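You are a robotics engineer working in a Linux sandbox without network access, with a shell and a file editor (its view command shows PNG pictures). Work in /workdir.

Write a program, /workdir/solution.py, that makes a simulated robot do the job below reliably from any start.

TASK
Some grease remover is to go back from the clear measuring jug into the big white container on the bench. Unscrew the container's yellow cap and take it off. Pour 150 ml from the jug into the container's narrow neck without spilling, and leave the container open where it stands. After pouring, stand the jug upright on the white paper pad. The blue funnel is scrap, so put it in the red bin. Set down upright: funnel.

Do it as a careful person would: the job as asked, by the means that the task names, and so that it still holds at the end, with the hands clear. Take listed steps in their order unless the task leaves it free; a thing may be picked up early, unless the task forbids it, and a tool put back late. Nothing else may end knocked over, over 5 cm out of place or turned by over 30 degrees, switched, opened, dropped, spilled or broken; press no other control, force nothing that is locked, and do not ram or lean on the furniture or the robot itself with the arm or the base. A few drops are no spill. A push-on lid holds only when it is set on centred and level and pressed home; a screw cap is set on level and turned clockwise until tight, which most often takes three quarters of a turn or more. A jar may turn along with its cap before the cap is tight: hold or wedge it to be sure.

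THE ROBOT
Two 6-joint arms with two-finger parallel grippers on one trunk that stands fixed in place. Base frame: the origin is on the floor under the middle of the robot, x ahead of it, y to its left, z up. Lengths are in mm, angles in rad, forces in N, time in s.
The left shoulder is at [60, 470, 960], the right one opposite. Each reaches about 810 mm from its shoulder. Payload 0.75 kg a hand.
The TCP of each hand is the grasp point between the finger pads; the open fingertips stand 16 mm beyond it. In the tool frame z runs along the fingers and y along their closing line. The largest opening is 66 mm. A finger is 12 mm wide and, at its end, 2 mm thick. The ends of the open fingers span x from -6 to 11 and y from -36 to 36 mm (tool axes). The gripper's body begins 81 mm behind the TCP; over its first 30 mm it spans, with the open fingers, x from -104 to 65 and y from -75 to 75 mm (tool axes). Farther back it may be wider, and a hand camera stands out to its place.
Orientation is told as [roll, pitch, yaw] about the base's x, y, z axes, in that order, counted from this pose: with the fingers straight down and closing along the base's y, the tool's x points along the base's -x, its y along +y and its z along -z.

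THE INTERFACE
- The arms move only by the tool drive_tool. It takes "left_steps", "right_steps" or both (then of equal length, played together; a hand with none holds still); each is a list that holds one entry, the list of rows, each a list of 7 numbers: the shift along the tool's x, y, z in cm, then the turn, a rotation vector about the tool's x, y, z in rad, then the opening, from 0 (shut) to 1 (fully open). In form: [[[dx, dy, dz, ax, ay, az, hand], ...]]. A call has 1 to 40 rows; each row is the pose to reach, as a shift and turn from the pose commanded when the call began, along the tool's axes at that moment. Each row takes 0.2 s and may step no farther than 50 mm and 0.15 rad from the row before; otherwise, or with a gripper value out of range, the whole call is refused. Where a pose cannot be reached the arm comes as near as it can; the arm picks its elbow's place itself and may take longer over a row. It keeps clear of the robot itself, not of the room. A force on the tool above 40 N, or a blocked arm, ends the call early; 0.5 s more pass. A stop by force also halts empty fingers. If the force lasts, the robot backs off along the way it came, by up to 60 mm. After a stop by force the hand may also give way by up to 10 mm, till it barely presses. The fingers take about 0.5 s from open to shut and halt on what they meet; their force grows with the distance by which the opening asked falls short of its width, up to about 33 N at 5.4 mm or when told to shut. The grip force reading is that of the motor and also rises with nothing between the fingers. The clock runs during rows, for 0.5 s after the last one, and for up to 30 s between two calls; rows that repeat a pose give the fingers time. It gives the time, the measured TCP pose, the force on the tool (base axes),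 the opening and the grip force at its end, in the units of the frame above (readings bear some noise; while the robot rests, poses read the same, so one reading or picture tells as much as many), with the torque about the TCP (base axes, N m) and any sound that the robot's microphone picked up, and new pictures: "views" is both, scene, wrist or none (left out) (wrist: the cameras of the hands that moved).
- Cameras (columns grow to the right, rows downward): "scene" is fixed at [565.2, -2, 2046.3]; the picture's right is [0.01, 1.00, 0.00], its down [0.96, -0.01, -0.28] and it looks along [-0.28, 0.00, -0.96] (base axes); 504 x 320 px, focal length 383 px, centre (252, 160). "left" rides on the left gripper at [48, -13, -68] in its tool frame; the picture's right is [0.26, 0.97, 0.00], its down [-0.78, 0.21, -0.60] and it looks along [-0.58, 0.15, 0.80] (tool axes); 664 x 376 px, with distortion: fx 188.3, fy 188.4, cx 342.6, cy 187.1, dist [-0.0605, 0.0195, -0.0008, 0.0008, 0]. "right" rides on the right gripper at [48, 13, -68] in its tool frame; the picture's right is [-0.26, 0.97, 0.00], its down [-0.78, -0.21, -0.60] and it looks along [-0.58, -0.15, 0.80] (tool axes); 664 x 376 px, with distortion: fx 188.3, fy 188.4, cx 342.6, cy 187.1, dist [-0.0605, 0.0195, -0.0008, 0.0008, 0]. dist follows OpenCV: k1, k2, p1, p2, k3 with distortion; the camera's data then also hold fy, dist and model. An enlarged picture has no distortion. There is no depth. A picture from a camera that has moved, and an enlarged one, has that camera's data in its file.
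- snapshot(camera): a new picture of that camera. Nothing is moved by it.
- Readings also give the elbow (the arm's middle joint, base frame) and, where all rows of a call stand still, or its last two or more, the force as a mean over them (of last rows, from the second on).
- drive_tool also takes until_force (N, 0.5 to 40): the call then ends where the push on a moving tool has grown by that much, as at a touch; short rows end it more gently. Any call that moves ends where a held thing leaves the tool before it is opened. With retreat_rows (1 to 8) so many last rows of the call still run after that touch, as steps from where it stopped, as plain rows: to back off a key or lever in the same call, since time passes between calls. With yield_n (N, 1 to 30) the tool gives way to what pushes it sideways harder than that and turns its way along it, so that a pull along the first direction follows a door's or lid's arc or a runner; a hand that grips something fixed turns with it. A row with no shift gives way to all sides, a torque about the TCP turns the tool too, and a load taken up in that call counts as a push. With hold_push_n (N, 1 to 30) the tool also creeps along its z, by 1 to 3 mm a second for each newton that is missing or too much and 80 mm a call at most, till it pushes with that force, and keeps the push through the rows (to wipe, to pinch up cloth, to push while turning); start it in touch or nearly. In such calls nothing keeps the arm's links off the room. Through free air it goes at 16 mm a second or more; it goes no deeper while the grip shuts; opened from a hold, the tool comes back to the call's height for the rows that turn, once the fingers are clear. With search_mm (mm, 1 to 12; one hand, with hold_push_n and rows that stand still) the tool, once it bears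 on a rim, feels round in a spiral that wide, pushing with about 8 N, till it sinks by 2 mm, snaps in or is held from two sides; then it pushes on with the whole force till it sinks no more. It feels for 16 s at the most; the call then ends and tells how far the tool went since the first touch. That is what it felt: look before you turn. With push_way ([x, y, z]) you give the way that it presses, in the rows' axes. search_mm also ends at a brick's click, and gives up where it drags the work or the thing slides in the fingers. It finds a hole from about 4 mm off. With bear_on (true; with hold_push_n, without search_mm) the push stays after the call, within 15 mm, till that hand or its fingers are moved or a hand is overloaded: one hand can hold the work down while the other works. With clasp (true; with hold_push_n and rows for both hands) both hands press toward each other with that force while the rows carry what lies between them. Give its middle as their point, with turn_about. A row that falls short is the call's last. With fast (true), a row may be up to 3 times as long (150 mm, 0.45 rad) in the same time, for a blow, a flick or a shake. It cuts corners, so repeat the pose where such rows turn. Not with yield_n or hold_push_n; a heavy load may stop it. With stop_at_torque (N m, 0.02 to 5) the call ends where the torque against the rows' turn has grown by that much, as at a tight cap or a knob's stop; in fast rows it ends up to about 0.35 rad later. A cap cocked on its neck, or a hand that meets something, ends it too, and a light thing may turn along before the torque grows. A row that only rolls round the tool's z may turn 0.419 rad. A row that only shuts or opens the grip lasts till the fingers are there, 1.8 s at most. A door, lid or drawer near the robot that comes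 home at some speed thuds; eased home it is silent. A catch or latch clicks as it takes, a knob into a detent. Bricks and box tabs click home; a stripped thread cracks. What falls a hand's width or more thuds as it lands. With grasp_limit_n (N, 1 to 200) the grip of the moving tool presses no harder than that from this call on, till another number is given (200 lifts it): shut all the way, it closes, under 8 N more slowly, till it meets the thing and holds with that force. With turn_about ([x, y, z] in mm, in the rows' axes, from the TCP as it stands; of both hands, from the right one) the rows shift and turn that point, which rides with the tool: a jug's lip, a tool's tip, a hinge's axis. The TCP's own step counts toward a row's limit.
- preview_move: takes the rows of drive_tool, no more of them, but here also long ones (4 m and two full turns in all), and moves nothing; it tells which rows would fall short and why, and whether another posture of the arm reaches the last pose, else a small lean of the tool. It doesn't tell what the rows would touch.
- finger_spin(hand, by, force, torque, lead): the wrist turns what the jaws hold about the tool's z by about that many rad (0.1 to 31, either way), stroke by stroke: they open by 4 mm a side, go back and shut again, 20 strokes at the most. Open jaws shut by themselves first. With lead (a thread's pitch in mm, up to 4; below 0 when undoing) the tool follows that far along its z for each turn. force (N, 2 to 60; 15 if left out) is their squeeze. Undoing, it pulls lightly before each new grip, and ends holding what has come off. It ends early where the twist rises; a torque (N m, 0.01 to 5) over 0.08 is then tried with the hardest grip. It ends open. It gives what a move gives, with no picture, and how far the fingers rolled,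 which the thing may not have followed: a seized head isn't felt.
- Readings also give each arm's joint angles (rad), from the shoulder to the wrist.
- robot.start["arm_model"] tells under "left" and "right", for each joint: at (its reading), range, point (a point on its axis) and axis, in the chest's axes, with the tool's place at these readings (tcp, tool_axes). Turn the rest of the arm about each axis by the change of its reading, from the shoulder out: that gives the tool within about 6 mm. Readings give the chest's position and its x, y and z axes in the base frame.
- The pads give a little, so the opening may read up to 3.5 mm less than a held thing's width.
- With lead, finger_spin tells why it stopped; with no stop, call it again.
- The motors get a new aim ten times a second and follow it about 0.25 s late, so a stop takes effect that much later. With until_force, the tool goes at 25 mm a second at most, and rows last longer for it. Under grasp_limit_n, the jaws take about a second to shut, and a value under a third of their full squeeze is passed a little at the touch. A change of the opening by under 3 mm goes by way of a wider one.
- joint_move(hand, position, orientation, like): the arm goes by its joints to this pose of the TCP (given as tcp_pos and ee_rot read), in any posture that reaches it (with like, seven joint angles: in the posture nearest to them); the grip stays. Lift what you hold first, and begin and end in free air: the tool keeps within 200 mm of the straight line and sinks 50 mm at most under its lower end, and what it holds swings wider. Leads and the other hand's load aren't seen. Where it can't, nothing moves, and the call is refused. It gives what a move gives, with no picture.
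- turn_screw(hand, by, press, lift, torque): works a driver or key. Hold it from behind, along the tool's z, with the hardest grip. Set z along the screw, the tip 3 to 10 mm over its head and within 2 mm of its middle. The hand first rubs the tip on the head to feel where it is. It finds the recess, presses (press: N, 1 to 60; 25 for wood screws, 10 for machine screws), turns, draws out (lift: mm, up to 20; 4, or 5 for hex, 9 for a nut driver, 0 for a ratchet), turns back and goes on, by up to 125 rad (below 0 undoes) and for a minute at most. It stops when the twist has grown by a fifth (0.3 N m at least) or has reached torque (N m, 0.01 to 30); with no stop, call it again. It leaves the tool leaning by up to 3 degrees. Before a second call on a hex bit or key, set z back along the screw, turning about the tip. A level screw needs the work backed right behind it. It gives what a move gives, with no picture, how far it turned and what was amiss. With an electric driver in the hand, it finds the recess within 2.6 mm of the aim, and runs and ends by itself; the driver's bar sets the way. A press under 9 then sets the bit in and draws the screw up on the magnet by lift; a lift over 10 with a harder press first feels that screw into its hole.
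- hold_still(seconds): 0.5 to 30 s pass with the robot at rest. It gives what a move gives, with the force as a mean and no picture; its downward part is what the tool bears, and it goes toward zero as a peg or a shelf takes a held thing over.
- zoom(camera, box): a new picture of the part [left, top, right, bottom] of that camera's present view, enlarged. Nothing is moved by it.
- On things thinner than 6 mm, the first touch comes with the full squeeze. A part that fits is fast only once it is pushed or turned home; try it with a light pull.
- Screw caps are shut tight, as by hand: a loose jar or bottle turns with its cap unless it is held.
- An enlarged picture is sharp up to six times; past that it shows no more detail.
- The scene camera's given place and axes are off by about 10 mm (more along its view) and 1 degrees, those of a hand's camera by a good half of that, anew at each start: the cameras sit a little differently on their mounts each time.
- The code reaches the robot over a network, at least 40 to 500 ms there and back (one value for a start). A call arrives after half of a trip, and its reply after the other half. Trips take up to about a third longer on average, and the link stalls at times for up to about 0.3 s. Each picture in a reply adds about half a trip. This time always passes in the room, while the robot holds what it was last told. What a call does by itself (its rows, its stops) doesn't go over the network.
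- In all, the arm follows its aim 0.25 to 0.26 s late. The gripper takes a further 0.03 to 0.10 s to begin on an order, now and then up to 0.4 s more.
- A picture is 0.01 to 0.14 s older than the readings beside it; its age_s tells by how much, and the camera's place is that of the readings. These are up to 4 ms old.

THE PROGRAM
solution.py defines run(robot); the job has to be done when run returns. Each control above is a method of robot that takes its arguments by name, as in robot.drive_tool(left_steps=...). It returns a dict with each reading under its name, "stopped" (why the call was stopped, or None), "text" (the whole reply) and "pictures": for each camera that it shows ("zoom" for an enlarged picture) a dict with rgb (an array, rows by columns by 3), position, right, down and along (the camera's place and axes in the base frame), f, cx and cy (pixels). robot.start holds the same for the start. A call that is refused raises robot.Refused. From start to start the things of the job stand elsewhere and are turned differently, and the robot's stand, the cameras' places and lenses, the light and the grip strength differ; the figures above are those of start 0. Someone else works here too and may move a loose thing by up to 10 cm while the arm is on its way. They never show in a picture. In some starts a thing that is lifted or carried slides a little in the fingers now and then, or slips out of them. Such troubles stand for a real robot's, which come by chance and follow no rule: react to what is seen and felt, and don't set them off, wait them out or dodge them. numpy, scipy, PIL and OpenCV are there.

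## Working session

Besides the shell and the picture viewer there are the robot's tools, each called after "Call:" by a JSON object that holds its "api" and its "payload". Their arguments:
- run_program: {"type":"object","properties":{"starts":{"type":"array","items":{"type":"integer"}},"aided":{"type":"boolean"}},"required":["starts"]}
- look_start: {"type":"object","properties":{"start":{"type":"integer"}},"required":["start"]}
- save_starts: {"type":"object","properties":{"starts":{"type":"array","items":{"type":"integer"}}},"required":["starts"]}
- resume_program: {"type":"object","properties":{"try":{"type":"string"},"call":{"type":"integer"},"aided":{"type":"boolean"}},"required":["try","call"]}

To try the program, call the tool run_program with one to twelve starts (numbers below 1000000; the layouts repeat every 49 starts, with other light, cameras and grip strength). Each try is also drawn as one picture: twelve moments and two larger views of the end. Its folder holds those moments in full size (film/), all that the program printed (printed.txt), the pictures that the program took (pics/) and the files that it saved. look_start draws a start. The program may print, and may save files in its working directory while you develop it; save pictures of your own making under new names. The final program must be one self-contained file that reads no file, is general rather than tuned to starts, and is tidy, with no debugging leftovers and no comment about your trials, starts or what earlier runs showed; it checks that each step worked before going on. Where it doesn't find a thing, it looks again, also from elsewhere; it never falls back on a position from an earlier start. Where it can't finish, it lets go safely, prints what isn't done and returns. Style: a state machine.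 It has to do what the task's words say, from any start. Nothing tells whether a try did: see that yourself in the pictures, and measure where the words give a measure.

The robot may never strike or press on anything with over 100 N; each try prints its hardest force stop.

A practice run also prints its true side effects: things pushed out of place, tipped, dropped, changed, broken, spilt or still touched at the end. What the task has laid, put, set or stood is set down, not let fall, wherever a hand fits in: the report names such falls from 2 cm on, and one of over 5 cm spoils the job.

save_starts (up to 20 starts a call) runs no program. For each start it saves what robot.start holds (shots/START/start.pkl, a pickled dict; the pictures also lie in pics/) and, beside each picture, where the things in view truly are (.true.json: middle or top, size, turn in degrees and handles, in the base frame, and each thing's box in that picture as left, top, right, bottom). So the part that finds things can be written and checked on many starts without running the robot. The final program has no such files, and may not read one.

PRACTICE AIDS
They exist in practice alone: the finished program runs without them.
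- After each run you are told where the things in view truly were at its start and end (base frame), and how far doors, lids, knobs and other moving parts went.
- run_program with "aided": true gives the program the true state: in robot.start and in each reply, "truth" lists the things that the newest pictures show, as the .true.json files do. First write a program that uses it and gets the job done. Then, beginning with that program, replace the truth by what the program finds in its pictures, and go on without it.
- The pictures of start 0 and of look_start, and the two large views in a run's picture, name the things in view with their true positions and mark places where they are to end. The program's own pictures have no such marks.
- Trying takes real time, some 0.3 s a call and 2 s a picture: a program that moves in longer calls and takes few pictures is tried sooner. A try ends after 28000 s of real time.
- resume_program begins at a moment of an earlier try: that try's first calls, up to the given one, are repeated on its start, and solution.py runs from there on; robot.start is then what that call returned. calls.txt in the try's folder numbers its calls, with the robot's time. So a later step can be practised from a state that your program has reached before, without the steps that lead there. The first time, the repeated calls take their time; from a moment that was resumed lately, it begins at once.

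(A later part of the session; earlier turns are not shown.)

```bash
cd /workdir; cat src/a_base.py src/b_jug.py src/c_vision.py
```

```text
"""Pours 150 ml from the measuring jug back into the container, then puts the jug and the funnel away.

The overhead camera finds the things and the hand cameras refine each grasp, both by fitting outlines of known
shapes. One hand holds the container while the other unscrews the cap. The right hand pours while the left
hand's camera watches the neck, the lip and the liquid from the side. Lengths are in mm, angles in rad.
"""
import itertools
import math
from typing import NamedTuple

import cv2
import numpy as np
from scipy.optimize import brentq
from scipy.spatial.transform import Rotation

AMOUNT = 150.0
BENCH = 800.0
CAP_SEAT, MOUTH_HEIGHT, PAD_TOP, BIN_FLOOR = 264.0, 266.0, 9.0, 4.0
UP = np.array([0.0, 0.0, 1.0])
OTHER = {"left": "right", "right": "left"}


class Setback(Exception):
    """A step did not work; the state machine looks again and tries anew."""


# ---------------------------------------------------------------- geometry

def unit(v):
    return np.asarray(v, float) / np.linalg.norm(v)


def rotz(a):
    c, s = math.cos(a), math.sin(a)
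    return np.array([[c, -s, 0], [s, c, 0], [0, 0, 1.0]])


def roty(a):
    c, s = math.cos(a), math.sin(a)
    return np.array([[c, 0, s], [0, 1.0, 0], [-s, 0, c]])


def turn(vector):
    return cv2.Rodrigues(np.asarray(vector, float))[0]


def rotvec(R):
    return Rotation.from_matrix(R).as_rotvec()


def heading(a):
    return np.array([math.cos(a), math.sin(a), 0.0])


def wrap(a):
    return (a + math.pi) % (2 * math.pi) - math.pi


def pose(p, R=np.eye(3)):
    T = np.eye(4)
    T[:3, :3], T[:3, 3] = R, p
    return T


def inverse(T):
    return pose(-T[:3, 3] @ T[:3, :3], T[:3, :3].T)


def carry(T, points):
    return np.asarray(points, float) @ T[:3, :3].T + T[:3, 3]


def yaw_of(T):
    return math.atan2(T[1, 0], T[0, 0])


def tilt_of(T):
    return math.acos(min(1.0, T[2, 2]))


def apart(A, B):
    return float(np.linalg.norm(A[:3, 3] - B[:3, 3]))


def shifted(T, by):
    return pose(T[:3, 3] + by, T[:3, :3])


def backed(T, distance):
    return shifted(T, -distance * T[:3, 2])


def swung(T, centre, vector):
    """T turned about a point by a rotation vector, both in the base frame."""
    R = turn(vector)
    return pose(centre + R @ (T[:3, 3] - centre), R @ T[:3, :3])


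def moved(T, x, pivot):
    """T shifted by x[:3] and turned by x[3:6] about its own point pivot."""
    return shifted(swung(T, carry(T, pivot), x[3:6]), x[:3])


def blend(A, B, t):
    return pose(A[:3, 3] + t * (B[:3, 3] - A[:3, 3]), A[:3, :3] @ turn(t * rotvec(A[:3, :3].T @ B[:3, :3])))


def line(*corners):
    """Poses close together on straight lines through the corners."""
    poses = [corners[0]]
    for A, B in zip(corners, corners[1:]):
        n = max(1, math.ceil(apart(A, B) / 25), math.ceil(np.linalg.norm(rotvec(A[:3, :3].T @ B[:3, :3])) / 0.15))
        poses += [blend(A, B, (i + 1) / n) for i in range(n)]
    return poses


def ring(r, z, n=48):
    a = np.arange(n) * 2 * math.pi / n
    return np.stack([r * np.cos(a), r * np.sin(a), np.full(n, float(z))], 1)


def box(xs, ys, zs):
    return np.array([[x, y, z] for z in zs for x in xs for y in ys], float)


# ---------------------------------------------------------------- kinematics

R_DOWN = np.diag([-1.0, 1.0, -1.0])
SHOULDER = {"left": np.array([60.0, 470.0, 960.0]), "right": np.array([60.0, -470.0, 960.0])}
MIRROR = {"left": np.array([-1.0, 1, 1, -1, 1, -1]), "right": np.ones(6)}
UPPER, FORE, HAND, CRANK = 305.9, 300.0, 199.7, 0.196
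Q_LO = np.array([-3.054, -1.815, 0.035, -3.054, -1.832, -3.054])
Q_HI = np.array([3.054, 1.221, 3.106, 3.054, 2.199, 3.054])
PARK = np.array([-0.7, -0.45, 1.7, 0.0, 1.7, 0.0])
LENS = {"left": np.array([48.0, -13.0, -68.0]), "right": np.array([48.0, 13.0, -68.0])}


def tool(p, azimuth, dip):
    """Fingers that point along azimuth and dip below the level, close level and have the camera underneath."""
    return pose(p, rotz(azimuth) @ roty(dip - math.pi / 2) @ R_DOWN)


def gaze(side, eye, target, aside=0.0):
    """The tool's pose that has its camera at eye and the target in the picture, clear of the fingers."""
    d = unit(target - eye)
    R = tool(eye, math.atan2(d[1], d[0]) + aside, 0.2 - math.asin(d[2]))[:3, :3]
    return pose(eye - R @ LENS[side], R)


def hinges(angles, i, j):
    R = np.tile(np.eye(3), (len(angles), 1, 1))
    R[:, i, i] = R[:, j, j] = np.cos(angles)
    R[:, j, i], R[:, i, j] = np.sin(angles), -np.sin(angles)
    return R


def chain(side, Q):
    """Elbows, wrists and tool poses for rows of joint angles."""
    q = (np.atleast_2d(Q) * MIRROR[side]).T
    base = hinges(q[0], 0, 1)
    elbow = SHOULDER[side] + (base @ hinges(q[1] + CRANK, 2, 0))[:, :, 2] * UPPER
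    fore = base @ hinges(q[1] + q[2], 2, 0)
    wrist = elbow + fore[:, :, 2] * FORE
    T = np.tile(np.eye(4), (len(wrist), 1, 1))
    T[:, :3, :3] = fore @ hinges(q[3], 0, 1) @ hinges(q[4], 2, 0) @ hinges(q[5], 0, 1)
    T[:, :3, 3] = wrist + T[:, :3, 2] * HAND
    return elbow, wrist, T


def fk(side, q):
    return chain(side, q)[2][0]


def ik(side, T):
    w = T[:3, 3] - T[:3, 2] * HAND - SHOULDER[side]
    c = (w @ w - UPPER ** 2 - FORE ** 2) / (2 * UPPER * FORE)
    if abs(c) > 0.99:
        return []
    bend = math.acos(c)
    q0 = math.atan2(w[1], w[0])
    q1 = math.atan2(math.hypot(w[0], w[1]), w[2]) - math.atan2(FORE * math.sin(bend), UPPER + FORE * c) - CRANK
    W = (rotz(q0) @ roty(q1 + bend + CRANK)).T @ T[:3, :3]
    both = (np.array([q0, q1, bend + CRANK, math.atan2(s * W[1, 2], s * W[0, 2]), s * math.acos(max(-1, min(1, W[2, 2]))),
                      math.atan2(s * W[2, 1], -s * W[2, 0])]) * MIRROR[side] for s in (1, -1))
    return [q for q in both if np.all(q > Q_LO + 0.04) and np.all(q < Q_HI - 0.04)]


def trace(side, poses, near):
    """Joint angles along the poses, each in the posture nearest to the one before; None if out of reach."""
    Q = []
    for T in poses:
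        options = ik(side, T)
        if not options:
            return None
        near = min(options, key=lambda q: np.abs(q - near).sum())
        Q.append(near)
    return np.array(Q)


def traces(side, poses):
    """The joint paths along the poses, one for each posture of the wrist."""
    return [Q for Q in (trace(side, poses, q) for q in ik(side, poses[0])) if Q is not None]


def resampled(side, Q, stride, swing):
    """The joint path in even steps, none of which takes the tool farther than stride or a joint than swing."""
    fine = np.vstack([np.linspace(a, b, int(np.abs(b - a).max() / 0.04) + 2)[:-1] for a, b in zip(Q, Q[1:])] + [Q[-1]])
    T = chain(side, fine)[2]
    spin = np.linalg.norm(np.diff(T[:, :3, :3], axis=0), axis=(1, 2)) / math.sqrt(2)
    size = np.max([np.linalg.norm(np.diff(T[:, :3, 3], axis=0), axis=1) / stride, spin / swing,
                   (np.abs(np.diff(fine, axis=0)) / np.maximum(swing, [0, 0, 0, 0.11, 0, 0.11])).max(1)], axis=0)
    s = np.append(0, np.cumsum(size + 1e-9))
    even = np.linspace(0, s[-1], math.ceil(s[-1]) + 1)
    return np.stack([np.interp(even, s, joint) for joint in fine.T], 1)


# ---------------------------------------------------------------- the jug and its liquid

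JUG_LIP = np.array([-70.0, 0.0, 144.0])
JUG_MIDDLE = np.array([0.0, 0.0, 70.0])
JUG_FLOOR = 4.6
MARK_HEIGHTS = (37.7, 52.8, 67.3, 81.4, 95.1, 108.4, 121.3)


def jug_wall(z):
    return 50.1 + 0.067 * z


def jug_rim(n=96):
    a = np.linspace(-math.pi, math.pi, n, endpoint=False)
    spout = np.exp(-(a / math.radians(17.5)) ** 2)
    r = 58.6 + 11.4 * spout
    return np.stack([-r * np.cos(a), r * np.sin(a), 144.5 - 0.5 * spout], 1)


def jug_marks():
    """For each mark of the scale four points along it, then a short stroke across its end."""
    points = []
    for k, z in enumerate(MARK_HEIGHTS):
        first, last = -110.5, -100.5 if k % 2 else -93.0
        a = np.radians([*np.linspace(first + 1, last - 1, 4), first, first])
        h = z + np.array([0, 0, 0, 0, -0.3, 0.3])
        points.append(np.stack([jug_wall(h) * np.cos(a), jug_wall(h) * np.sin(a), h], 1))
    return np.vstack(points)


JUG = np.vstack([jug_rim(), ring(jug_wall(1.5), 1.5), ring(jug_wall(110), 110), jug_marks()])
SLICES = np.linspace(JUG_FLOOR, 144, 141)[:-1] + (144 - JUG_FLOOR) / 280


def volume(level, slope):
    """Millilitres below a surface that cuts the jug's axis at level and rises by slope toward the spout."""
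    r = 48.3 + 0.0635 * SLICES
    d = np.clip((SLICES - level) / (max(slope, 0.02) * r), -1, 1)
    return (r * r * (np.arccos(d) - d * np.sqrt(1 - d * d))).sum() * (144 - JUG_FLOOR) / 140e3


def brim_volume(tilt):
    return volume(JUG_LIP[2] + (JUG_LIP[0] + 1) * math.tan(tilt), math.tan(tilt))


def brim_tilt(ml):
    return brentq(lambda tilt: brim_volume(tilt) - np.clip(ml, 20, 900), 0.2, 1.45)


def liquid(ml, up, n=64):
    """The corners of the liquid in the jug's frame: a ring on the floor, then the ring of the surface."""
    g = np.array([up[0], up[1], 0.0]) / up[2]
    level = brentq(lambda z: volume(z, np.linalg.norm(g)) - max(ml, 5), -600, 300, xtol=1e-6)
    e = ring(1, 0, n)
    room = level - JUG_FLOOR - 48.3 * (e @ g)
    low = e * 48.3 + UP * JUG_FLOOR
    top = low + np.clip(room / (1 + 0.058 * (e @ g)), 0, 139)[:, None] * (e * 0.058 + UP)
    dry = np.minimum(room, 0)[:, None] * g / max(g @ g, 1e-9)
    return np.vstack([low + dry, top + dry])


def pour_pose(lip, azimuth, tilt):
    """The jug's pose with its lip at that place, pouring toward azimuth."""
    R = rotz(azimuth + math.pi) @ roty(-tilt)
    return pose(np.array(lip, float) - R @ JUG_LIP, R)


# ---------------------------------------------------------------- pictures and outline fitting

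def camera_pose(picture):
    u, _, vt = np.linalg.svd(np.array([picture["right"], picture["down"], picture["along"]], float).T)
    return pose(picture["position"], u @ vt)


def grey_gains(rgb):
    """Gains that take the camera's colour cast out of what is nearly grey."""
    px = rgb.reshape(-1, 3).astype(np.float32)
    px = px[(px.min(1) > 60) & (px.max(1) < 240) & (np.ptp(px, axis=1) < 0.25 * px.max(1))]
    return np.median(px[:, 1:2] / px, axis=0) if len(px) else np.ones(3, np.float32)


def sample(image, uv):
    uv = np.asarray(uv, np.float32) - 0.5
    return cv2.remap(image, uv[..., 0], uv[..., 1], cv2.INTER_LINEAR, borderMode=cv2.BORDER_REPLICATE)


class View:
    """A picture taken from the camera pose T, with its feature maps."""

    def __init__(self, picture, T, gains):
        self.p, self.R = T[:3, 3], T[:3, :3]
        self.f = np.array([picture["f"], picture.get("fy", picture["f"])], float)
        self.c = np.array([picture["cx"], picture["cy"]], float)
        self.dist = np.array(picture.get("dist", np.zeros(5)), float)
        self.size = np.array(picture["rgb"].shape[1::-1])
        self.image = cv2.GaussianBlur(picture["rgb"].astype(np.float32), (0, 0), 0.6) * gains
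        self.maps = {}

    def project(self, points):
        X = (np.asarray(points, float) - self.p) @ self.R
        x = X[..., :2] / np.maximum(X[..., 2:], 5)
        if self.dist.any():
            r2 = np.minimum((x ** 2).sum(-1, keepdims=True), 6)
            x = x * (1 + self.dist[0] * r2 + self.dist[1] * r2 ** 2)
        return x * self.f + self.c

    def inside(self, uv):
        return np.all((uv > 2) & (uv < self.size - 2), axis=-1)

    def map(self, kind):
        if kind not in self.maps:
            r, g, b = cv2.split(self.image)
            total = (r + g + b) / 3 + 25
            recipes = {
                "yellow": lambda: np.clip((np.minimum(r, g) - b) / total / 0.45, 0, 1),
                "brown": lambda: np.clip((r / 2 + g / 2 - b) / total / 0.2, -0.2, 1),
                "liquid": lambda: 0.35 * self.map("brown") - 0.9 * np.log(b + 25),
                "blue": lambda: np.clip((b - r) / total / 0.5, 0, 1),
                "red": lambda: np.clip((r - np.maximum(g, b)) / total / 0.5, 0, 1),
                "tick": lambda: np.clip((r - g) / total / 0.25, -0.3, 1),
                "tick end": lambda: self.map("tick"),
                "glint": lambda: np.clip(total - cv2.medianBlur(total, 5), 0, 20) / 12,
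                "white": lambda: np.log(np.minimum(np.minimum(r, g), b) + 25) * 2,
                "dark": lambda: -np.log(total) * 2,
                "edge": lambda: self.image,
                "faint": lambda: self.image,
            }
            self.maps[kind] = recipes[kind]().astype(np.float32)
        return self.maps[kind]


def hull(uv, first=0):
    """The convex outline of picture points, as pairs of their numbers."""
    i = cv2.convexHull(uv.astype(np.float32), returnPoints=False)[:, 0] + first
    return np.stack([i, np.roll(i, -1)], 1)


def strand(n, first=0, closed=False):
    i = np.arange(n) + first
    return np.stack([i, np.roll(i, -1)], 1)[:n if closed else n - 1]


def within(c, outline, margin=-0.7):
    d = np.roll(outline, -1, axis=0) - outline
    n = np.stack([d[:, 1], -d[:, 0]], 1) / (np.linalg.norm(d, axis=1)[:, None] + 1e-9)
    return (c @ n.T - (outline * n).sum(1)).max(1) < margin


def probes(uv, segments, spacing=3.0):
    """Points spread evenly over the segments: the segment of each, its share of the way along, and its normal."""
    d = uv[segments[:, 1]] - uv[segments[:, 0]]
    size = np.linalg.norm(d, axis=1) + 1e-9
    end = np.cumsum(size)
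    count = int(np.clip(end[-1] / spacing, min(len(segments), 12), 160))
    s = (np.arange(count) + 0.5) * end[-1] / count
    k = np.searchsorted(end, s)
    return segments[k], (1 - (end[k] - s) / size[k])[:, None], np.stack([d[k, 1], -d[k, 0]], 1) / size[k, None]


def feel(view, kind, c, n, reach):
    """Looks along the normals n from the points c for a feature; gives its offset and how clear it is."""
    blur = max(1.0, reach / 5)
    o = np.arange(-reach - 3 * blur, reach + 3 * blur + 0.01, 0.5)
    along = np.stack([-n[:, 1], n[:, 0]], 1)
    across = o[None, :, None] * n[:, None]
    profile = sum(sample(view.map(kind), (c + k * along)[:, None] + across) for k in (-2, -1, 0, 1, 2)) / 5
    k = np.arange(-int(6 * blur), int(6 * blur) + 1) * 0.5 / blur
    if kind in ("tick", "glint"):
        kernel = (1 - (k / 1.4) ** 2) * np.exp(-(k / 1.4) ** 2 / 2)
        kernel = kernel - kernel.mean()
        kernel = kernel / kernel[kernel > 0].sum() * 2 * blur ** 0.5
    else:
        kernel = -k * np.exp(-k ** 2 / 2)
        kernel = kernel / kernel[kernel > 0].sum()
    response = cv2.filter2D(profile, -1, kernel[None].astype(np.float32), borderType=cv2.BORDER_REPLICATE)
    if kind == "tick end":
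        response = 2 * np.abs(response)
    if kind in ("edge", "faint"):
        response = np.linalg.norm(response, axis=2) / (profile.mean((1, 2))[:, None] + 25) * (2.5 if kind == "edge" else 5)
    before, here, after, o = response[:, :-2], response[:, 1:-1], response[:, 2:], o[1:-1]
    strength = np.minimum(here, 0.6 + 0.1 * here) * ((here >= before) & (here >= after) & (np.abs(o) <= reach))
    peak = np.arange(len(c)), (strength * np.exp(-(o / reach) ** 2 / 2)).argmax(1)
    bend = np.maximum(2 * here - before - after, 1e-6)[peak]
    return o[peak[1]] + 0.25 * np.clip((after - before)[peak] / bend, -1, 1), np.clip(strength[peak] / 0.15 - 0.5, 0, 1)


def fit(view, model, x0, spread, reaches, start=None, covers=()):
    """Varies x till the curves of the model lie on the picture's features; x0 and spread are the prior.

    The model is (points(x), curves(uv, reach), weights); covers are outlines of what stands in front.
    Gives the weighted share of the curves that was found, and x.
    """
    points, curves, weights = model
    x0, spread = np.array(x0, float), np.array(spread, float)
    x = np.array(x0 if start is None else start, float)
    free = np.flatnonzero(spread > 0)
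    for reach in reaches:
        uv = view.project(points(x))
        parts = []
        for name, kind, segments, *fronts in curves(uv, reach):
            if len(segments):
                seg, t, n = probes(uv, segments)
                c = uv[seg[:, 0]] * (1 - t) + uv[seg[:, 1]] * t
                shown = np.all([view.inside(c)] + [~within(c, o) for o in fronts] + [~within(c, o, 3) for o in covers], axis=0)
                if shown.any():
                    seg, t, n, c = seg[shown], t[shown], n[shown], c[shown]
                    offset, clear = feel(view, kind, c, n, reach)
                    share = np.full(len(c), 1 / max(len(c), 0.4 * len(shown)))
                    parts.append((seg, t, n, (c * n).sum(1) + offset, clear, share, np.full(len(c), name)))
        if not parts:
            return 0.0, x
        seg, t, n, goal, clear, share, names = (np.concatenate(a) for a in zip(*parts))

        def at(p):
            q = view.project(points(p))
            return ((q[seg[:, 0]] * (1 - t) + q[seg[:, 1]] * t) * n).sum(1)

        now = at(x)
        J = np.stack([(at(x + 1e-3 * np.diag(spread)[i]) - now) / 1e-3 for i in free], 1)
        step = np.zeros(len(free))
        for _ in range(6):
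            miss = goal - now - J @ step
            w = clear / (1 + (miss / max(0.6, reach / 4)) ** 2) * min(1.0, 100 / len(miss)) / max(0.5, reach / 5) ** 2
            step = np.linalg.solve(J.T @ (J * w[:, None]) + np.eye(len(free)), J.T @ (w * (goal - now)) - (x - x0)[free] / spread[free])
        x[free] += step * spread[free]
    found = share * clear * (np.abs(goal - at(x)) < 1.3)
    return sum(w * found[names == name].sum() for name, w in weights.items()) / sum(weights.values()), x


def best_fit(view, model, x0, spread, tries, reaches=(24, 16, 10, 6, 4, 3, 2), covers=()):
    """The best of several fits that begin at scattered values."""
    scatter = np.random.default_rng(0).normal(size=(tries, len(x0))) * spread * np.linspace(0, 1, tries)[:, None] ** 0.5
    fits = (fit(view, model, x0, spread, reaches, x0 + s, covers) for s in scatter)
    return max(fits, key=lambda found: found[0] - 0.008 * np.sum(((found[1] - x0) / np.maximum(spread, 1e-6)) ** 2))
```

```bash
cd /workdir; cat src/d_things.py src/e_room.py
```

```text
# ---------------------------------------------------------------- the shapes of the things

def rounded(half_x, half_y, r, z, front=np.inf):
    """A rectangle with round corners, cut off at x = front."""
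    a = (np.arange(4)[:, None] + np.linspace(0, 1, 6)) * math.pi / 2
    signs = np.array([[1, 1], [-1, 1], [-1, -1], [1, -1]])[:, None]
    xy = (np.stack([np.cos(a), np.sin(a)], -1) * r + signs * [half_x - r, half_y - r]).reshape(-1, 2)
    return np.column_stack([np.minimum(xy[:, 0], front), xy[:, 1], np.full(24, float(z))])


def ball(centre, r):
    return np.vstack([ring(math.cos(a), math.sin(a), 12) for a in (-0.9, -0.45, 0, 0.45, 0.9)] + [UP, -UP]) * r + centre


class Shape:
    """Convex parts and lines in a thing's own frame, whose origin lies at its foot, on its axis.

    Each part is (name, feature, points, form, weight). The forms are "solid" (an outline that other solid
    parts may hide), "clear" (an outline that nothing hides), "loop" and "line".
    """

    def __init__(self, *parts):
        self.parts = parts
        self.points = np.vstack([part[2] for part in parts])
        self.first = np.cumsum([0] + [len(part[2]) for part in parts])
        self.weights = {part[0]: part[4] for part in parts}
        self.afloat = np.concatenate([np.full(len(part[2]), part[0] == "level") for part in parts])[:, None] * UP

    def curves(self, uv, reach):
        lines = [hull(uv[k:k + len(points)], k) if form in ("solid", "clear") else strand(len(points), k, form == "loop")
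                 for (_, _, points, form, _), k in zip(self.parts, self.first)]
        solids = [s for s, part in zip(lines, self.parts) if part[3] == "solid"]
        return [(name, kind, s, *(uv[o[:, 0]] for o in solids if o is not s and form == "solid"))
                for s, (name, kind, _, form, _) in zip(lines, self.parts)]


CAP = np.vstack([ring(23.6, 0), ring(23.6, 20), ring(22.2, 22)])
CANISTER = (
    ("belly", "edge", np.vstack([rounded(92, 64, 34, 20), rounded(92, 64, 34, 127)]), "solid", 0.5),
    ("chest", "edge", np.vstack([rounded(92, 64, 34, 127, 25.5), rounded(92, 64, 34, 216, 25.5),
                                 rounded(81, 53, 30, 230, 25.5), rounded(58, 30, 20, 244, 25.5)]), "solid", 0.5),
    ("step", "faint", np.array([[25.5, -62, 221], [26.5, -40, 242], [33.5, -20, 245],
                                [33.5, 20, 245], [26.5, 40, 242], [25.5, 62, 221]]), "line", 0.5),
    ("bar", "faint", np.vstack([ball([77, 0, 140], 12), ball([77, 0, 222], 12)]), "clear", 0.3),
    ("bow", "faint", np.vstack([ball([45, 0, 232], 11.5), ball([71, 0, 230], 11.5)]), "clear", 0.5))
HANDLE = (("bow", "faint", box((58, 90), (-10.3, 10.3), (140,)), "clear", 0.7),
          ("bar", "faint", box((89.5, 98.5), (-10.3, 10.3), (37, 133)), "clear", 0.7))
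CONE = ("cone", "blue", np.vstack([ring(57.5, 0), ring(57.5, 4.2), ring(8.3, 67, 12)]), "solid", 1)
BIN_FOOT, BIN_TOP = box((-69.5, 69.5), (-113, 111), (0,)), box((-72.5, 72.5), (-113, 113), (122.5,))
BIN = np.vstack([BIN_FOOT, BIN_TOP])
SHAPES = {
    "container": Shape(("cap", "yellow", CAP + UP * CAP_SEAT, "clear", 1), *CANISTER),
    "open container": Shape(("mouth", "dark", ring(20.8, MOUTH_HEIGHT), "clear", 1), *CANISTER),
    "container's end": Shape(("cap", "yellow", CAP + UP * CAP_SEAT, "clear", 1), *CANISTER[:2], (*CANISTER[3][:4], 1)),
    "cap": Shape(("cap", "yellow", CAP, "clear", 1)),
    "jug": Shape(("level", "edge", ring(50.3, 37), "loop", 1), ("rim", "glint", jug_rim(), "loop", 1.5),
                 ("wall", "faint", np.vstack([ring(50, 1), ring(58.6, 144)]), "clear", 0.5), *HANDLE),
    "pad": Shape(("sheet", "white", box((-74, 74), (-52.5, 52.5), (PAD_TOP,)), "clear", 1)),
    "funnel's cone": Shape(CONE),
    "funnel": Shape(CONE,
                    ("tab", "blue", np.vstack([ring(11.4, 1, 16) + [66.5, 0, 0], box((50,), (-11.4, 11.4), (1,))]), "solid", 0.5),
                    ("spout", "edge", np.vstack([ring(8.3, 67, 12), ring(4.5, 123, 12)]), "clear", 0.3)),
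    "bin": Shape(("tray", "red", np.vstack([BIN_FOOT, box((-71.3, 71.3), (-114, 112), (74,))]), "solid", 1),
                 ("back", "red", BIN[BIN[:, 1] > 0], "solid", 0.7), ("near side", "red", BIN[BIN[:, 0] < 0], "solid", 0.5),
                 ("far side", "red", BIN[BIN[:, 0] > 0], "solid", 0.5), ("rim", "faint", BIN_TOP[[0, 1, 3, 2]], "line", 0.6)),
    "bin's front": Shape(("walls", "red", BIN, "clear", 1),
                         ("floor", "faint", box((-68, 68), (-30, 110.5), (BIN_FLOOR,))[[0, 1, 3, 2]], "line", 0.5),
                         ("label", "white", box((-52, 52), (-116,), (34, 58)), "clear", 1)),
}
NECK = np.vstack([ring(21, 0), ring(21.3, -8)])
FINGER = np.array([[2.5, 30.9, 11.2], [2.5, 32.9, 11.2], [11.4, 30.9, 11.4], [11.2, 32.9, 11.3],
                   [-8.6, 33.8, -20], [-7, 44.2, -20], [18.2, 33, -20], [18, 46.6, -21]])


def fingers(width):
    """The ends of both fingers in the tool's frame."""
    one = FINGER - [0, 33 - width / 2, 0]
    return np.array([one, one * [1, -1, 1]])


def finger_model(T):
    def curves(uv, reach):
        outlines = {k: hull(uv[k:k + 8], k) for k in (0, 8)}
        return [(k, "dark", outline[(outline < k + 4).any(1)]) for k, outline in outlines.items()]
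    return lambda x: carry(T @ moved(np.eye(4), x, LENS["left"]), np.vstack(fingers(66))), curves, {0: 1, 8: 1}


def shape_model(name, T, pivot):
    shape = SHAPES[name]
    return lambda x: carry(moved(T, x, pivot), shape.points + shape.afloat * x[6]), shape.curves, shape.weights


def neck_model(T):
    def curves(uv, reach):
        side = hull(uv)
        return [("mouth", "edge", strand(48, 0, True)), ("sides", "edge", side[(side < 48).sum(1) == 1])]
    return lambda x: carry(moved(T, x, np.zeros(3)), NECK), curves, {"mouth": 1, "sides": 0.5}


def jug_model(J, eye, up=None):
    """The jug seen from the side; x[6] is what it holds. Without up it stands on the level, and its handle counts."""
    handle = Shape(*HANDLE)
    low = len(JUG)
    marks = 192 + 6 * np.arange(7)[:, None]
    near = ring(1, 0, 64) @ unit(carry(inverse(J), eye) * [1, 1, 0]) > 0.17
    weights = {"liquid": 1, "level": 1, "rim": 1, "marks": 1, "ends": 0.3, "wall": 1, "far": 0.3}

    def points(x):
        K = moved(J, x, JUG_MIDDLE)
        return carry(K, np.vstack([JUG, liquid(x[6], UP if up is None else up @ K[:3, :3]), handle.points]))

    def curves(uv, reach):
        surface = strand(64, low + 64, True)
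        body = hull(uv[low:low + 128], low)
        found = [("liquid", "liquid", body[(body < low + 64).any(1)]), ("level", "liquid", surface[near & np.roll(near, -1)])]
        if reach <= 10:
            found += [("rim", "glint", strand(96, 0, True)), ("marks", "tick", (marks[:, None] + strand(4)).reshape(-1, 2))]
        if reach <= 6:
            found += [("ends", "tick end", marks + [4, 5])]
        if reach <= 6 and up is None:
            found += [(name, kind, s + low + 128) for name, kind, s in handle.curves(uv[low + 128:], reach)]
        if reach <= 4:
            wall = hull(uv[96:192], 96)
            found += [("wall", "edge", wall[(wall < 144).any(1)]), ("far", "edge", surface[~near])]
        return found
    return points, curves, {**weights, **(handle.weights if up is None else {})}


class Look(NamedTuple):
    """How a thing shows from above: a patch of one colour at some height, and where on the bench to seek it."""
    colour: str
    height: float
    inner: float
    outer: float
    frame: float
    area: tuple
    yaws: np.ndarray
    good: float


ALL_ROUND = np.radians(np.arange(0, 360, 12))
LOOKS = {
    "container": Look("yellow", 282, 20, 28, 130, (160, 560, -220, 280), ALL_ROUND, 0.48),
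    "open container": Look("dark", MOUTH_HEIGHT, 15, 26, 130, (160, 560, -220, 280), ALL_ROUND, 0.48),
    "cap": Look("yellow", 20, 20, 28, 70, (160, 700, -560, 560), np.zeros(1), 0.5),
    "jug": Look("brown", 30, 48, 62, 135, (170, 760, -620, 60), ALL_ROUND, 0.55),
    "pad": Look("white", PAD_TOP, 45, 88, 120, (250, 760, -620, 0), ALL_ROUND[:15], 0.6),
    "funnel": Look("blue", 15, 50, 70, 100, (170, 690, -200, 540), ALL_ROUND, 0.6),
    "bin": Look("red", 60, 80, 140, 170, (300, 740, -200, 240), np.radians([-12, 0, 12]), 0.4),
}


def disc(radius, size):
    return (np.hypot(*np.mgrid[-size:size + 1, -size:size + 1]) <= radius).astype(np.float32)


def spots(view, name, count):
    """The likeliest places of a thing: patches of its colour and size that stand out from what is round them."""
    look = LOOKS[name]
    x, y = np.meshgrid(np.arange(40.0, 880, 4), np.arange(-760.0, 700, 4), indexing="ij")
    grid = np.stack([x, y, np.full(x.shape, BENCH + look.height)], -1)
    uv = view.project(grid)
    flat = sample(view.map(look.colour), uv)
    size = int(look.outer / 4) + 3
    middle, rest = disc(look.inner / 4, size), disc(size, size) - disc(look.outer / 4, size)
    sector = np.floor(np.arctan2(*np.mgrid[-size:size + 1, -size:size + 1]) * 4 / math.pi) % 8

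    def by_sectors(image, band):
        return np.sort([cv2.filter2D(image, -1, band * (sector == k) / band[sector == k].sum()) for k in range(8)], axis=0)

    around = by_sectors(flat, rest)[-2] if look.colour in ("white", "dark") else cv2.filter2D(flat, -1, rest / rest.sum())
    score = cv2.filter2D(flat, -1, middle / middle.sum()) - around
    if name == "container":
        score += cv2.filter2D(sample(view.map("white"), uv), -1, rest / rest.sum())
    if name == "jug":  # a liquid that mirrors the light is pale, but still has a sharp round edge and is plain around
        edges = np.minimum(np.hypot(*np.gradient(sample(view.map("liquid"), uv))), 0.12)
        score += 12 * (by_sectors(edges, disc(14, size) - disc(11, size))[1] - by_sectors(edges, rest)[3])
    x0, x1, y0, y1 = look.area
    score[~((x > x0) & (x < x1) & (y > y0) & (y < y1) & view.inside(uv))] = -np.inf
    found = []
    while len(found) < count and np.isfinite(score.max()):
        found.append(grid.reshape(-1, 3)[score.argmax()])
        score[np.linalg.norm(grid - found[-1], axis=-1) < 70] = -np.inf
    return [pose(p - UP * look.height) for p in found]


def locate(view, name, guess, yaws=(0,), covers=()):
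    """Fits a thing near the guessed pose, at the same height and tilt. Gives the score and the pose."""
    shape, look = SHAPES[name], LOOKS[name]
    base, anchor = guess[:3, 3], carry(guess, UP * look.height)
    ray = unit(anchor - view.p)

    def points(x):
        return (shape.points + shape.afloat * x[4]) @ (rotz(x[3]) @ guess[:3, :3]).T + base + [x[0], x[1], 0] + ray * x[2]

    def attempt(near, yaw, reaches):
        x0, spread = [*near[:2], 0, yaw, near[4]], [15, 15, 15, 0.15, 8 * shape.afloat.any()]
        return fit(view, (points, shape.curves, shape.weights), x0, spread, reaches, covers=covers)

    scatter = np.random.default_rng(0).normal(size=(30 + 20 * shape.afloat.any(), 5)) * [look.inner / 3, look.inner / 3, 0, 0, 10]
    first = max((attempt(x, yaws[k % len(yaws)], (16, 10, 5, 3)) for k, x in enumerate(scatter)), key=lambda a: a[0])[1]
    score, x = max((attempt(first, yaw, (10, 6, 4, 3, 2)) for yaw in (*yaws, first[3])), key=lambda a: a[0])
    sight = anchor + [x[0], x[1], 0] + ray * x[2] - view.p
    return score, pose(base + view.p + sight * (anchor[2] - view.p[2]) / sight[2] - anchor, rotz(x[3]) @ guess[:3, :3])


# ---------------------------------------------------------------- obstacles and routes

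# Blocks stand on the bench: name, middle x and y, half sizes, corner radius and height, in the thing's frame.
BLOCKS = {
    "container": [("body", 0, 0, 92, 64, 34, 135), ("body", -45, 0, 47, 64, 34, 220), ("body", 0, 0, 26, 64, 3, 222),
                  ("body", -22, 0, 54, 46, 25, 243), ("bar", 57, 0, 32, 12, 10, 243), ("neck", 0, 0, 24, 24, 24, 286)],
    "jug": [("jug", 0, 0, 59, 59, 59, 145), ("jug", -55, 0, 15, 15, 15, 145), ("handle", 78, 0, 22, 11, 3, 142)],
    "bin": [("bin", -71, 0, 3, 114, 0, 125), ("bin", 71, 0, 3, 114, 0, 125), ("bin", 0, 110, 73, 5, 0, 125),
            ("bin", 0, -114, 73, 5, 0, 76), ("gauge", 250, 10, 150, 60, 20, 230)],
    "funnel": [("funnel", 0, 0, 58, 58, 58, 14), ("funnel", 0, 0, 42, 42, 42, 35), ("funnel", 0, 0, 26, 26, 26, 55),
               ("funnel", 66, 0, 12, 12, 12, 6), ("spout", 0, 0, 9, 9, 9, 125)],
    "pad": [("pad", 0, 0, 74, 53, 0, 9)],
    "cap": [("cap", 0, 0, 24, 24, 24, 26)],
}
FIXED = [("bench", 700, 0, 510, 1500, 0, 0), ("stand", -100, 0, 290, 800, 0, 35)] + [
    ("stand", 60, y, r, r, r, top) for y in (-470, 470) for r, top in ((100, 60), (68, 225))]


def balls(points, radius):
    return np.column_stack([points, np.full(len(points), float(radius))])


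def hand_balls(opening):
    fingers = [balls(box(xs, (-33 * opening - r, 33 * opening + r), (z,)), r) for xs, z, r in (
        ((0, 8), 14, 2), ((-7, 10), 0, 4), ((-12, 0, 15), -20, 8), ((-16, 2, 20), -42, 12), ((-10, 12), -66, 12))]
    return np.vstack(fingers + [balls(box((-23, 18), (-64, -32, 0, 32, 64), (-90,)), 14),
                                balls(box((53,), (-14, 14), (-76, -90)), 14),
                                balls(box((-60, -90), (-10, 10), (-122,)), 25),
                                balls(box((0,), (0,), (-130, -165, -200)), 40)])


LOAD_BALLS = {
    "jug": balls(np.vstack([ring(jug_wall(z) - 8, z, 14) for z in (8, 40, 72, 104, 136)] + [[[-62, 0, 138]]]), 8),
    "funnel": balls(np.vstack([ring(53.5, 4, 28), ring(32, 32, 10), [[73, 0, 4], [66, 7, 4], [66, -7, 4]]]), 4),
    "cap": balls(ring(13, 11, 6), 11),
}


class Load(NamedTuple):
    """A thing in a hand: its name, the tool's pose in the thing's frame, and how far it may tilt on the way."""
    name: str
    grip: np.ndarray
    tilt: float = math.pi


def short_of(value, wanted, scale):
    return float((np.maximum(wanted - np.asarray(value), 0) ** 2).sum()) / scale ** 2


class Room:
    """Where the things stand, how the arms are posed and what they hold."""

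    def __init__(self):
        self.things = {}
        self.joints = {side: PARK for side in OTHER}
        self.loads = {side: None for side in OTHER}

    def poses(self):
        """The poses of the things, those in the hands included."""
        held = {load.name: fk(side, self.joints[side]) @ inverse(load.grip) for side, load in self.loads.items() if load}
        return {**self.things, **held}

    def supposing(self, side=None, q=None, **things):
        """A copy with an arm posed otherwise, or with things put elsewhere or (None) taken away."""
        room = Room()
        room.things = {name: T for name, T in {**self.things, **things}.items() if T is not None}
        room.joints, room.loads = {**self.joints, **({side: q} if side else {})}, dict(self.loads)
        return room

    def blocks(self, skip):
        far = max([570] + [T[0, 3] + 80 for T in self.things.values()])
        rows = [(*block, 0.0) for block in FIXED + [("equipment", far + 400, 0, 400, 1500, 0, 105)]]
        for thing, T in self.things.items():
            rows += [(name, *carry(T, [x, y, 0])[:2], *size, yaw_of(T)) for name, x, y, *size in BLOCKS[thing]]
        return np.array([row[1:] for row in rows if row[0] not in skip]).T

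    def distances(self, centres, skip=()):
        """From each point to each block."""
        x, y, half_x, half_y, r, top, yaw = self.blocks(skip).astype(np.float32)
        centres = centres.astype(np.float32)
        dx, dy = centres[..., :1] - x, centres[..., 1:2] - y
        a = np.abs(dx * np.cos(yaw) + dy * np.sin(yaw)) - (half_x - r)
        b = np.abs(dy * np.cos(yaw) - dx * np.sin(yaw)) - (half_y - r)
        flat = np.hypot(np.maximum(a, 0), np.maximum(b, 0)) + np.minimum(np.maximum(a, b), 0) - r
        high = centres[..., 2:] - (np.float32(BENCH) + top)
        return np.hypot(np.maximum(flat, 0), np.maximum(high, 0)) + np.minimum(np.maximum(flat, high), 0)

    def body(self, side, Q, opening, load):
        """The arm as balls (middles for each pose, radii): the hand, the forearm, the upper arm and the load."""
        elbow, wrist, T = chain(side, Q)

        def in_hand(b):
            return b[:, :3] @ T[:, :3, :3].transpose(0, 2, 1) + T[:, None, :3, 3], b[:, 3]

        def link(a, b, shares):
            return a[:, None] + np.array(shares)[:, None] * (b - a)[:, None], np.full(len(shares), 36.0)

        held = LOAD_BALLS[load.name] if load else np.zeros((0, 4))
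        held = np.column_stack([carry(inverse(load.grip), held[:, :3]), held[:, 3]]) if load else held
        return (in_hand(hand_balls(opening)), link(wrist, elbow, (0.15, 0.3, 0.45, 0.6, 0.8, 1.0)),
                link(elbow, SHOULDER[side], (0.2, 0.4, 0.6)), in_hand(held))

    def gaps(self, side, Q, opening=1.0, load=None, skip=(), load_skip=()):
        """For each pose the clearances to each block, to the other arm and to the arm's own links."""
        def joined(*parts):
            return np.concatenate([p[0] for p in parts], 1), np.concatenate([p[1] for p in parts])

        def between(a, b):
            d = np.linalg.norm(a[0][:, :, None].astype(np.float32) - b[0][:, None].astype(np.float32), axis=-1)
            return (d - a[1][:, None] - b[1]).min((1, 2))[:, None]

        hand, fore, upper, held = self.body(side, Q, opening, load)
        arm = joined(hand, fore)
        other = joined(*self.body(OTHER[side], self.joints[OTHER[side]], 1.0, self.loads[OTHER[side]]))
        front = joined((hand[0][:, :-3], hand[1][:-3]), held)
        columns = [(self.distances(arm[0], skip) - arm[1][:, None]).min(1),
                   between(joined(arm, held), other) - 15, between(front, joined(fore, upper)) + 10]
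        if load:
            columns.append((self.distances(held[0], load_skip) - held[1][:, None]).min(1))
        return np.hstack(columns)

    def cost(self, side, Q, opening=1.0, load=None, skip=(), load_skip=(), precise=True):
        """How awkward a joint path is: near things or joint limits, with the elbow or the wrist too straight."""
        if Q is None:
            return math.inf
        bend = Q[:, 2].min() - CRANK - (0.2 if load and load.name == "jug" else 0)
        jump = np.abs(np.diff(Q, axis=0)).max(initial=0)
        if bend < 0.65 or jump > 1.0:
            return math.inf
        gap = self.gaps(side, Q, opening, load, skip, load_skip).min(0)
        if gap.min() < 0:
            return math.inf
        return (short_of(gap, 25, 14) + short_of(gap, 8, 3) + short_of(bend, 1.1, 0.12) + short_of(-jump, -0.3, 0.3)
                + short_of(np.minimum(Q - Q_LO, Q_HI - Q).min(), 0.3, 0.12)
                + short_of(np.abs(Q[:, 4]).min(), 0.4, 0.2) * precise + 0.15 * np.abs(Q[:, [3, 5]]).mean())

    def route(self, side, goal, opening=1.0, margin=30):
        """A joint path to the goal that keeps well off everything, and keeps a load upright enough."""
        start, load = self.joints[side], self.loads[side]
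        A, B = fk(side, start), fk(side, goal)
        ends = self.gaps(side, np.array([start, goal]), opening, load) - 3
        least_bend = min(start[2], goal[2], CRANK + 1.3) - 0.02
        rng = np.random.default_rng(0)
        found = []
        for attempt in range(900):
            corners = [start]
            for t in ([], [rng.uniform()], [rng.uniform(0, 0.3), rng.uniform(0.7, 1)])[attempt and 1 + attempt % 2]:
                via = backed(shifted(blend(A, B, t), rng.normal(0, 45, 3) + UP * rng.uniform(0, 220)), rng.uniform(0, 80))
                near = start + t * (goal - start)
                Q = trace(side, [via], near)
                if Q is None or (not load and attempt % 3 == 0):
                    Q = [np.clip(near + rng.normal(0, 0.25, 6) + [0, -0.35, 0.1, 0, 0, 0], Q_LO + 0.1, Q_HI - 0.1)]
                corners.append(Q[0])
            Q = resampled(side, np.array(corners + [goal]), 25, 0.15)
            if Q[:, 2].min() < least_bend or (found and len(Q) >= len(found[-1])):
                continue
            T = chain(side, Q)[2]
            if load and np.min((T @ inverse(load.grip))[:, 2, 2]) < math.cos(load.tilt):
                continue
            way = np.arange(len(Q))[:, None] * 3.0
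            need = np.minimum(np.minimum(ends[0] + way, ends[1] + way[::-1]), margin if attempt < 600 else 15)
            if np.all(self.gaps(side, Q, opening, load) >= need):
                found.append(Q)
            if found and (attempt == 0 or attempt > 120):
                break
        if not found:
            raise Setback(f"no free way for the {side} arm")
        return found[-1]
```

```bash
cd /workdir; cat src/f_plan.py
```

```text
# ---------------------------------------------------------------- choosing grasps and places

BAR = np.array([77.0, 0.0, 192.0])
CAP_GRIP = 16.0
BAR_OPENING, HANDLE_OPENING, BOW_OPENING, SPOUT_OPENING = 0.8, 0.5, 0.8, 0.6
JUG_SAG = math.radians(9)
JUG_CARRY_TILT = math.radians(33)
JUG_SHOW_TILT = math.radians(24)
LIP_PLACE = np.array([-3.0, 0.0, 31.0])


class Plan(NamedTuple):
    """A grasp or a place: the tool's pose in the thing's frame and the joint path that leads to it."""
    cost: float
    side: str
    grip: np.ndarray
    path: np.ndarray
    extra: object = None


def ranked(plans):
    return sorted((plan for plan in plans if plan.cost < math.inf), key=lambda plan: plan.cost)


def best(plans, what):
    plans = ranked(plans)
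    if not plans:
        raise Setback(f"no way to {what}")
    return plans[0]


def bearing(side, p):
    return math.atan2(p[1] - SHOULDER[side][1], p[0] - SHOULDER[side][0])


def holds(room, side):
    """Grasps on the container's handle."""
    C = room.things["container"]
    for aside, dip in itertools.product(np.radians(np.arange(-84, 85, 12)), np.radians([20, 30, 42])):
        grip = tool(BAR, math.pi + aside, dip)
        for Q in traces(side, line(backed(C @ grip, 90), C @ grip)):
            yield Plan(room.cost(side, Q, BAR_OPENING, skip=("bar",)) + 0.5 * aside ** 2 + 2 * dip ** 2, side, grip, Q)


def stroke_poses(T, axis, stroke):
    return [swung(T, axis, UP * a) for a in np.linspace(0, stroke, math.ceil(abs(stroke) / 0.15) + 1)]


def cap_path(T, axis, stroke):
    arc = stroke_poses(T, axis, stroke)
    return line(backed(T, 80), T)[:-1] + arc[:-1] + line(arc[-1], shifted(backed(arc[-1], 15), UP * 35))


def strokes(room, side):
    """Grasps on the cap, each with the angle by which the hand can take it round."""
    C = room.things["container"]
    cap = carry(C, UP * (CAP_SEAT + CAP_GRIP))
    for stroke, aside, dip in itertools.product((1.3, 0.95, 0.7), np.radians([-40, -20, 0, 20, 40]), np.radians([27, 33, 39, 45])):
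        T = tool(cap, bearing(side, cap) + aside - stroke / 2, dip)
        for Q in traces(side, cap_path(T, cap, stroke)):
            cost = room.cost(side, Q, skip=("neck",), precise=False) + 2.5 / stroke + 6 * (0.8 - dip) ** 2
            yield Plan(cost, side, inverse(C) @ T, Q, stroke)


def plan_opening(room):
    """Which hand holds the container and how, and how the other one turns the cap."""
    pairs = []
    for holder, turner in OTHER.items():
        turns = ranked(strokes(room.supposing(holder, PARK), turner))[:16]
        for hold in ranked(holds(room.supposing(turner, PARK), holder))[:5]:
            held = room.supposing(holder, hold.path[-1])
            pairs += [hold._replace(extra=plan, cost=hold.cost + plan.cost + held.cost(turner, plan.path, skip=("neck",), precise=False))
                      for plan in turns]
    return best(pairs, "hold the container and turn its cap")


def cap_places(room, side, bare):
    """Places for the cap in the hand, on bare bench among the other things; bare(points) tells where that is."""
    load = room.loads[side]
    xy = np.array([T[:2, 3] for T in room.things.values()])
    spots = box(np.arange(xy[:, 0].min() + 15, min(xy[:, 0].max(), 540), 25), np.arange(-400, 420, 25), (BENCH,))
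    free = room.distances(spots + UP * 2, ("bench",)).min(1)
    good = (free > 42) & bare(spots) & (np.abs(spots[:, 1] - SHOULDER[side][1]) < 420)
    dip = max(-math.asin(load.grip[2, 2]), math.radians(47))
    for p, gap in sorted(zip(spots[good], free[good]), key=lambda a: -a[1])[:80]:
        for aside in (-1.2, -0.6, 0, 0.6, 1.2):
            T = tool(p, bearing(side, p) + aside, dip)
            low = (carry(T @ inverse(load.grip), LOAD_BALLS["cap"][:, :3])[:, 2] - 11).min()
            T = shifted(T, UP * (BENCH - low))
            Q = trace(side, line(shifted(T, UP * 70), T), room.joints[side])
            cost = room.cost(side, Q, load=load, skip=("bench",), load_skip=("bench",)) + short_of(gap, 100, 30) + abs(p[1]) / 400
            yield Plan(cost, side, inverse(pose(p)) @ T, Q, p)


def sagged(grip):
    """The grip on the jug once its weight has bent the fingers."""
    return swung(grip, grip[:3, 3], grip[:3, 2] * JUG_SAG)


def pour_step(mouth, azimuth, tilt, onset):
    """The jug's pose on its way to the neck: the lip comes in and down as the tilt nears the onset of the flow."""
    early = max(0.0, onset - math.radians(3) - tilt)
    return pour_pose(mouth + rotz(azimuth) @ (LIP_PLACE + early * np.array([-95, 0, 60])), azimuth, tilt)


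def pour_tilts(ml):
    """The tilts at which the flow sets in and at which the wanted amount has left."""
    return brim_tilt(ml - 30), brim_tilt(ml - AMOUNT - 55)


def lookouts(room, side, target, eyes):
    """Poses in which a hand's camera has the target in view; eyes are its places, each with a cost."""
    for (eye, cost), aside in itertools.product(eyes, (0, 0.25 if side == "left" else -0.25)):
        T = gaze(side, eye, target, aside)
        for Q in traces(side, [T]):
            yield Plan(room.cost(side, Q, precise=False) + cost + 3 * abs(aside), side, T, Q)


def neck_lookouts(room, mouth, azimuth):
    """The left camera sees the neck and the tilted jug from the side."""
    eyes = [(mouth + distance * heading(azimuth - math.pi / 2 + oblique) + UP * 50, (oblique / 0.3) ** 2 + (290 - distance) / 60)
            for oblique in np.radians([0, 12, 24]) for distance in (290, 250)]
    return lookouts(room, "left", mouth - 55 * heading(azimuth) + UP * 35, eyes)


def bin_lookouts(room):
    """The right camera sees into the bin over its low front."""
    B = room.things["bin"]
    eyes = [(carry(B, [x, y, z]), (x / 60) ** 2 + (y + 380) / 60 + (300 - z) / 60)
            for x in (0, -40, -80, -120) for y in (-380, -320) for z in (300, 250)]
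    return lookouts(room, "right", carry(B, UP * 110), eyes)


def pours(room, load, near, ml):
    """Directions in which to pour, each with its lookout."""
    mouth = carry(room.things["container"], UP * MOUTH_HEIGHT)
    onset, last = pour_tilts(ml)
    for azimuth in np.radians(np.arange(110, 211, 10)):
        poses = [pour_step(mouth, azimuth, tilt, onset) @ load.grip for tilt in np.linspace(JUG_SHOW_TILT, last, 8)]
        Q = trace("right", poses, near)
        cost = room.supposing("left", PARK).cost("right", Q, HANDLE_OPENING, load, load_skip=("neck",))
        if cost < math.inf:
            for lookout in ranked(neck_lookouts(room.supposing("right", Q[0]), mouth, azimuth))[:1]:
                cost += lookout.cost + short_of(-np.abs(Q[0] - near).max(), -1.8, 0.3)
                yield Plan(cost, "right", load.grip, Q, (azimuth, lookout.path[0]))


def jug_places(room, load, near):
    """Ways to stand the jug in the hand on the pad and to draw the hand away."""
    centre = carry(room.things["pad"], UP * PAD_TOP)
    for yaw in np.radians(np.arange(-170, 61, 10)):
        J = pose(centre, rotz(yaw))
        T = J @ load.grip
        Q = trace("right", line(shifted(T, UP * 70), T), near)
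        cost = room.cost("right", Q, 0.15, load, load_skip=("bench", "pad", "equipment"))
        if cost < math.inf:
            away = trace("right", line(T, backed(T, 70)), Q[-1])
            cost += room.cost("right", away, HANDLE_OPENING) + short_of(-np.abs(Q[0] - near).max(), -1.5, 0.3)
            yield Plan(cost, "right", load.grip, Q, J)


def overlook(J):
    """The right hand's pose from which its camera has the whole standing jug in view, below the fingers."""
    return J @ tool([75, -125, 235], math.pi / 2, 1.0)


def handle_grasps(room):
    """Grasps on the jug's handle from the side on which the scale is."""
    J = room.things["jug"]
    for dip in np.radians([10, 18, 26]):
        grip = tool([97, 3, 92], math.pi / 2, dip)
        for Q in traces("right", line(overlook(J), backed(J @ grip, 70), J @ grip)):
            lift = trace("right", line(J @ grip, shifted(J @ sagged(grip), UP * 60)), Q[-1])
            cost = room.cost("right", Q, HANDLE_OPENING, skip=("handle",), precise=False) + short_of(abs(Q[-1, 4]), 0.4, 0.2)
            cost += room.supposing(jug=None).cost("right", lift, 0.15, Load("jug", grip), load_skip=("bench", "pad", "stand"))
            yield Plan(cost, "right", grip, Q)


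def jug_jobs(room, ml):
    """Grasps on the jug, judged with the pour and the place on the pad that follow."""
    empty = room.supposing(jug=None)
    for grasp in ranked(handle_grasps(room)):
        load = Load("jug", sagged(grasp.grip))
        for pour in ranked(pours(empty, load, grasp.path[-1], ml))[:1]:
            for place in ranked(jug_places(empty, load, pour.path[0]))[:1]:
                yield grasp._replace(cost=grasp.cost + pour.cost + place.cost, extra=pour)


def jug_turns(room):
    """Ways to swivel the standing jug by the top of its handle, to where the handle is easy to take."""
    J = room.things["jug"]
    empty = room.supposing(jug=None)
    for yaw in np.radians(np.arange(-110, 1, 22)):
        after = min((plan.cost for plan in handle_grasps(room.supposing(jug=pose(J[:3, 3], rotz(yaw))))), default=math.inf)
        by = (yaw - yaw_of(J)) % (2 * math.pi)
        for angle, lean, roll in itertools.product((by, by - 2 * math.pi), np.radians([-25, 0, 25]), (0, math.pi)):
            if after < math.inf and 0.3 < abs(angle) < 4.2:
                grip = pose([90, 0, 131], roty(lean) @ R_DOWN @ rotz(roll))
                arc = stroke_poses(J @ grip, J[:3, 3], angle)
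                for Q in traces("right", line(backed(arc[0], 80), arc[0])[:-1] + arc[:-1] + line(arc[-1], backed(arc[-1], 60))):
                    cost = empty.cost("right", Q, BOW_OPENING) + 2 * after + 0.5 * abs(angle) + 3 * lean ** 2
                    yield Plan(cost, "right", grip, Q, angle)


def funnel_places(room, load, near=None):
    """Ways to lower the funnel in the hand into the bin. It may lean on the way in, which eases the reach."""
    B = room.things["bin"]
    for y, yaw, lean in itertools.product((0, 20, 36), np.radians(np.arange(-100, -19, 10)), (0.1, 0.35)):
        F = pose(carry(B, [0, y, BIN_FLOOR]), rotz(yaw - math.atan2(load.grip[1, 2], load.grip[0, 2])))
        T = F @ load.grip
        poses = [shifted(swung(F, F[:3, 3], -np.cross(UP, heading(yaw)) * lean * t), UP * (150 + 60 * lean) * t)
                 for t in np.linspace(1, 0, 7)]
        for Q in traces("left", [P @ load.grip for P in poses]):
            cost = room.cost("left", Q, 0.3, load, load_skip=("bench",), precise=False) + lean + y / 100
            if cost < math.inf:
                away = trace("left", line(T, shifted(backed(T, 30), UP * 20)), Q[-1])
                cost += room.cost("left", away, 0.4, precise=False) + (0 if near is None else 0.3 * np.abs(Q[0] - near).max())
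                yield Plan(cost, "left", load.grip, Q, poses)


def funnel_jobs(room):
    """Grasps on the funnel's spout, judged with the place in the bin. The tab has to end along the bin."""
    F = room.things["funnel"]
    empty = room.supposing(funnel=None)
    for (dip, roll), height in itertools.product(np.radians([(62, 0), (52, 0), (50, 180), (42, 180), (35, 180)]), (108, 117)):
        grasps = []
        for aside in np.radians(np.arange(0, 360, 15)):
            grip = tool([0, 0, height], aside, dip) @ pose([0, 0, 0], rotz(roll))
            for Q in traces("left", line(backed(F @ grip, 80), F @ grip)):
                cost = room.cost("left", Q, SPOUT_OPENING, skip=("spout",)) + (height - 108) / 4
                grasps.append(Plan(cost, "left", grip, Q, aside))
        for low, high in ((-0.1, 0.4), (0.4, 0.9), (-0.6, -0.1)):
            for grasp in ranked(plan for plan in grasps if low <= wrap(2 * plan.extra) / 2 < high)[:1]:
                for place in ranked(funnel_places(empty, Load("funnel", grasp.grip), grasp.path[-1]))[:1]:
                    yield grasp._replace(cost=grasp.cost + place.cost, extra=place)
```

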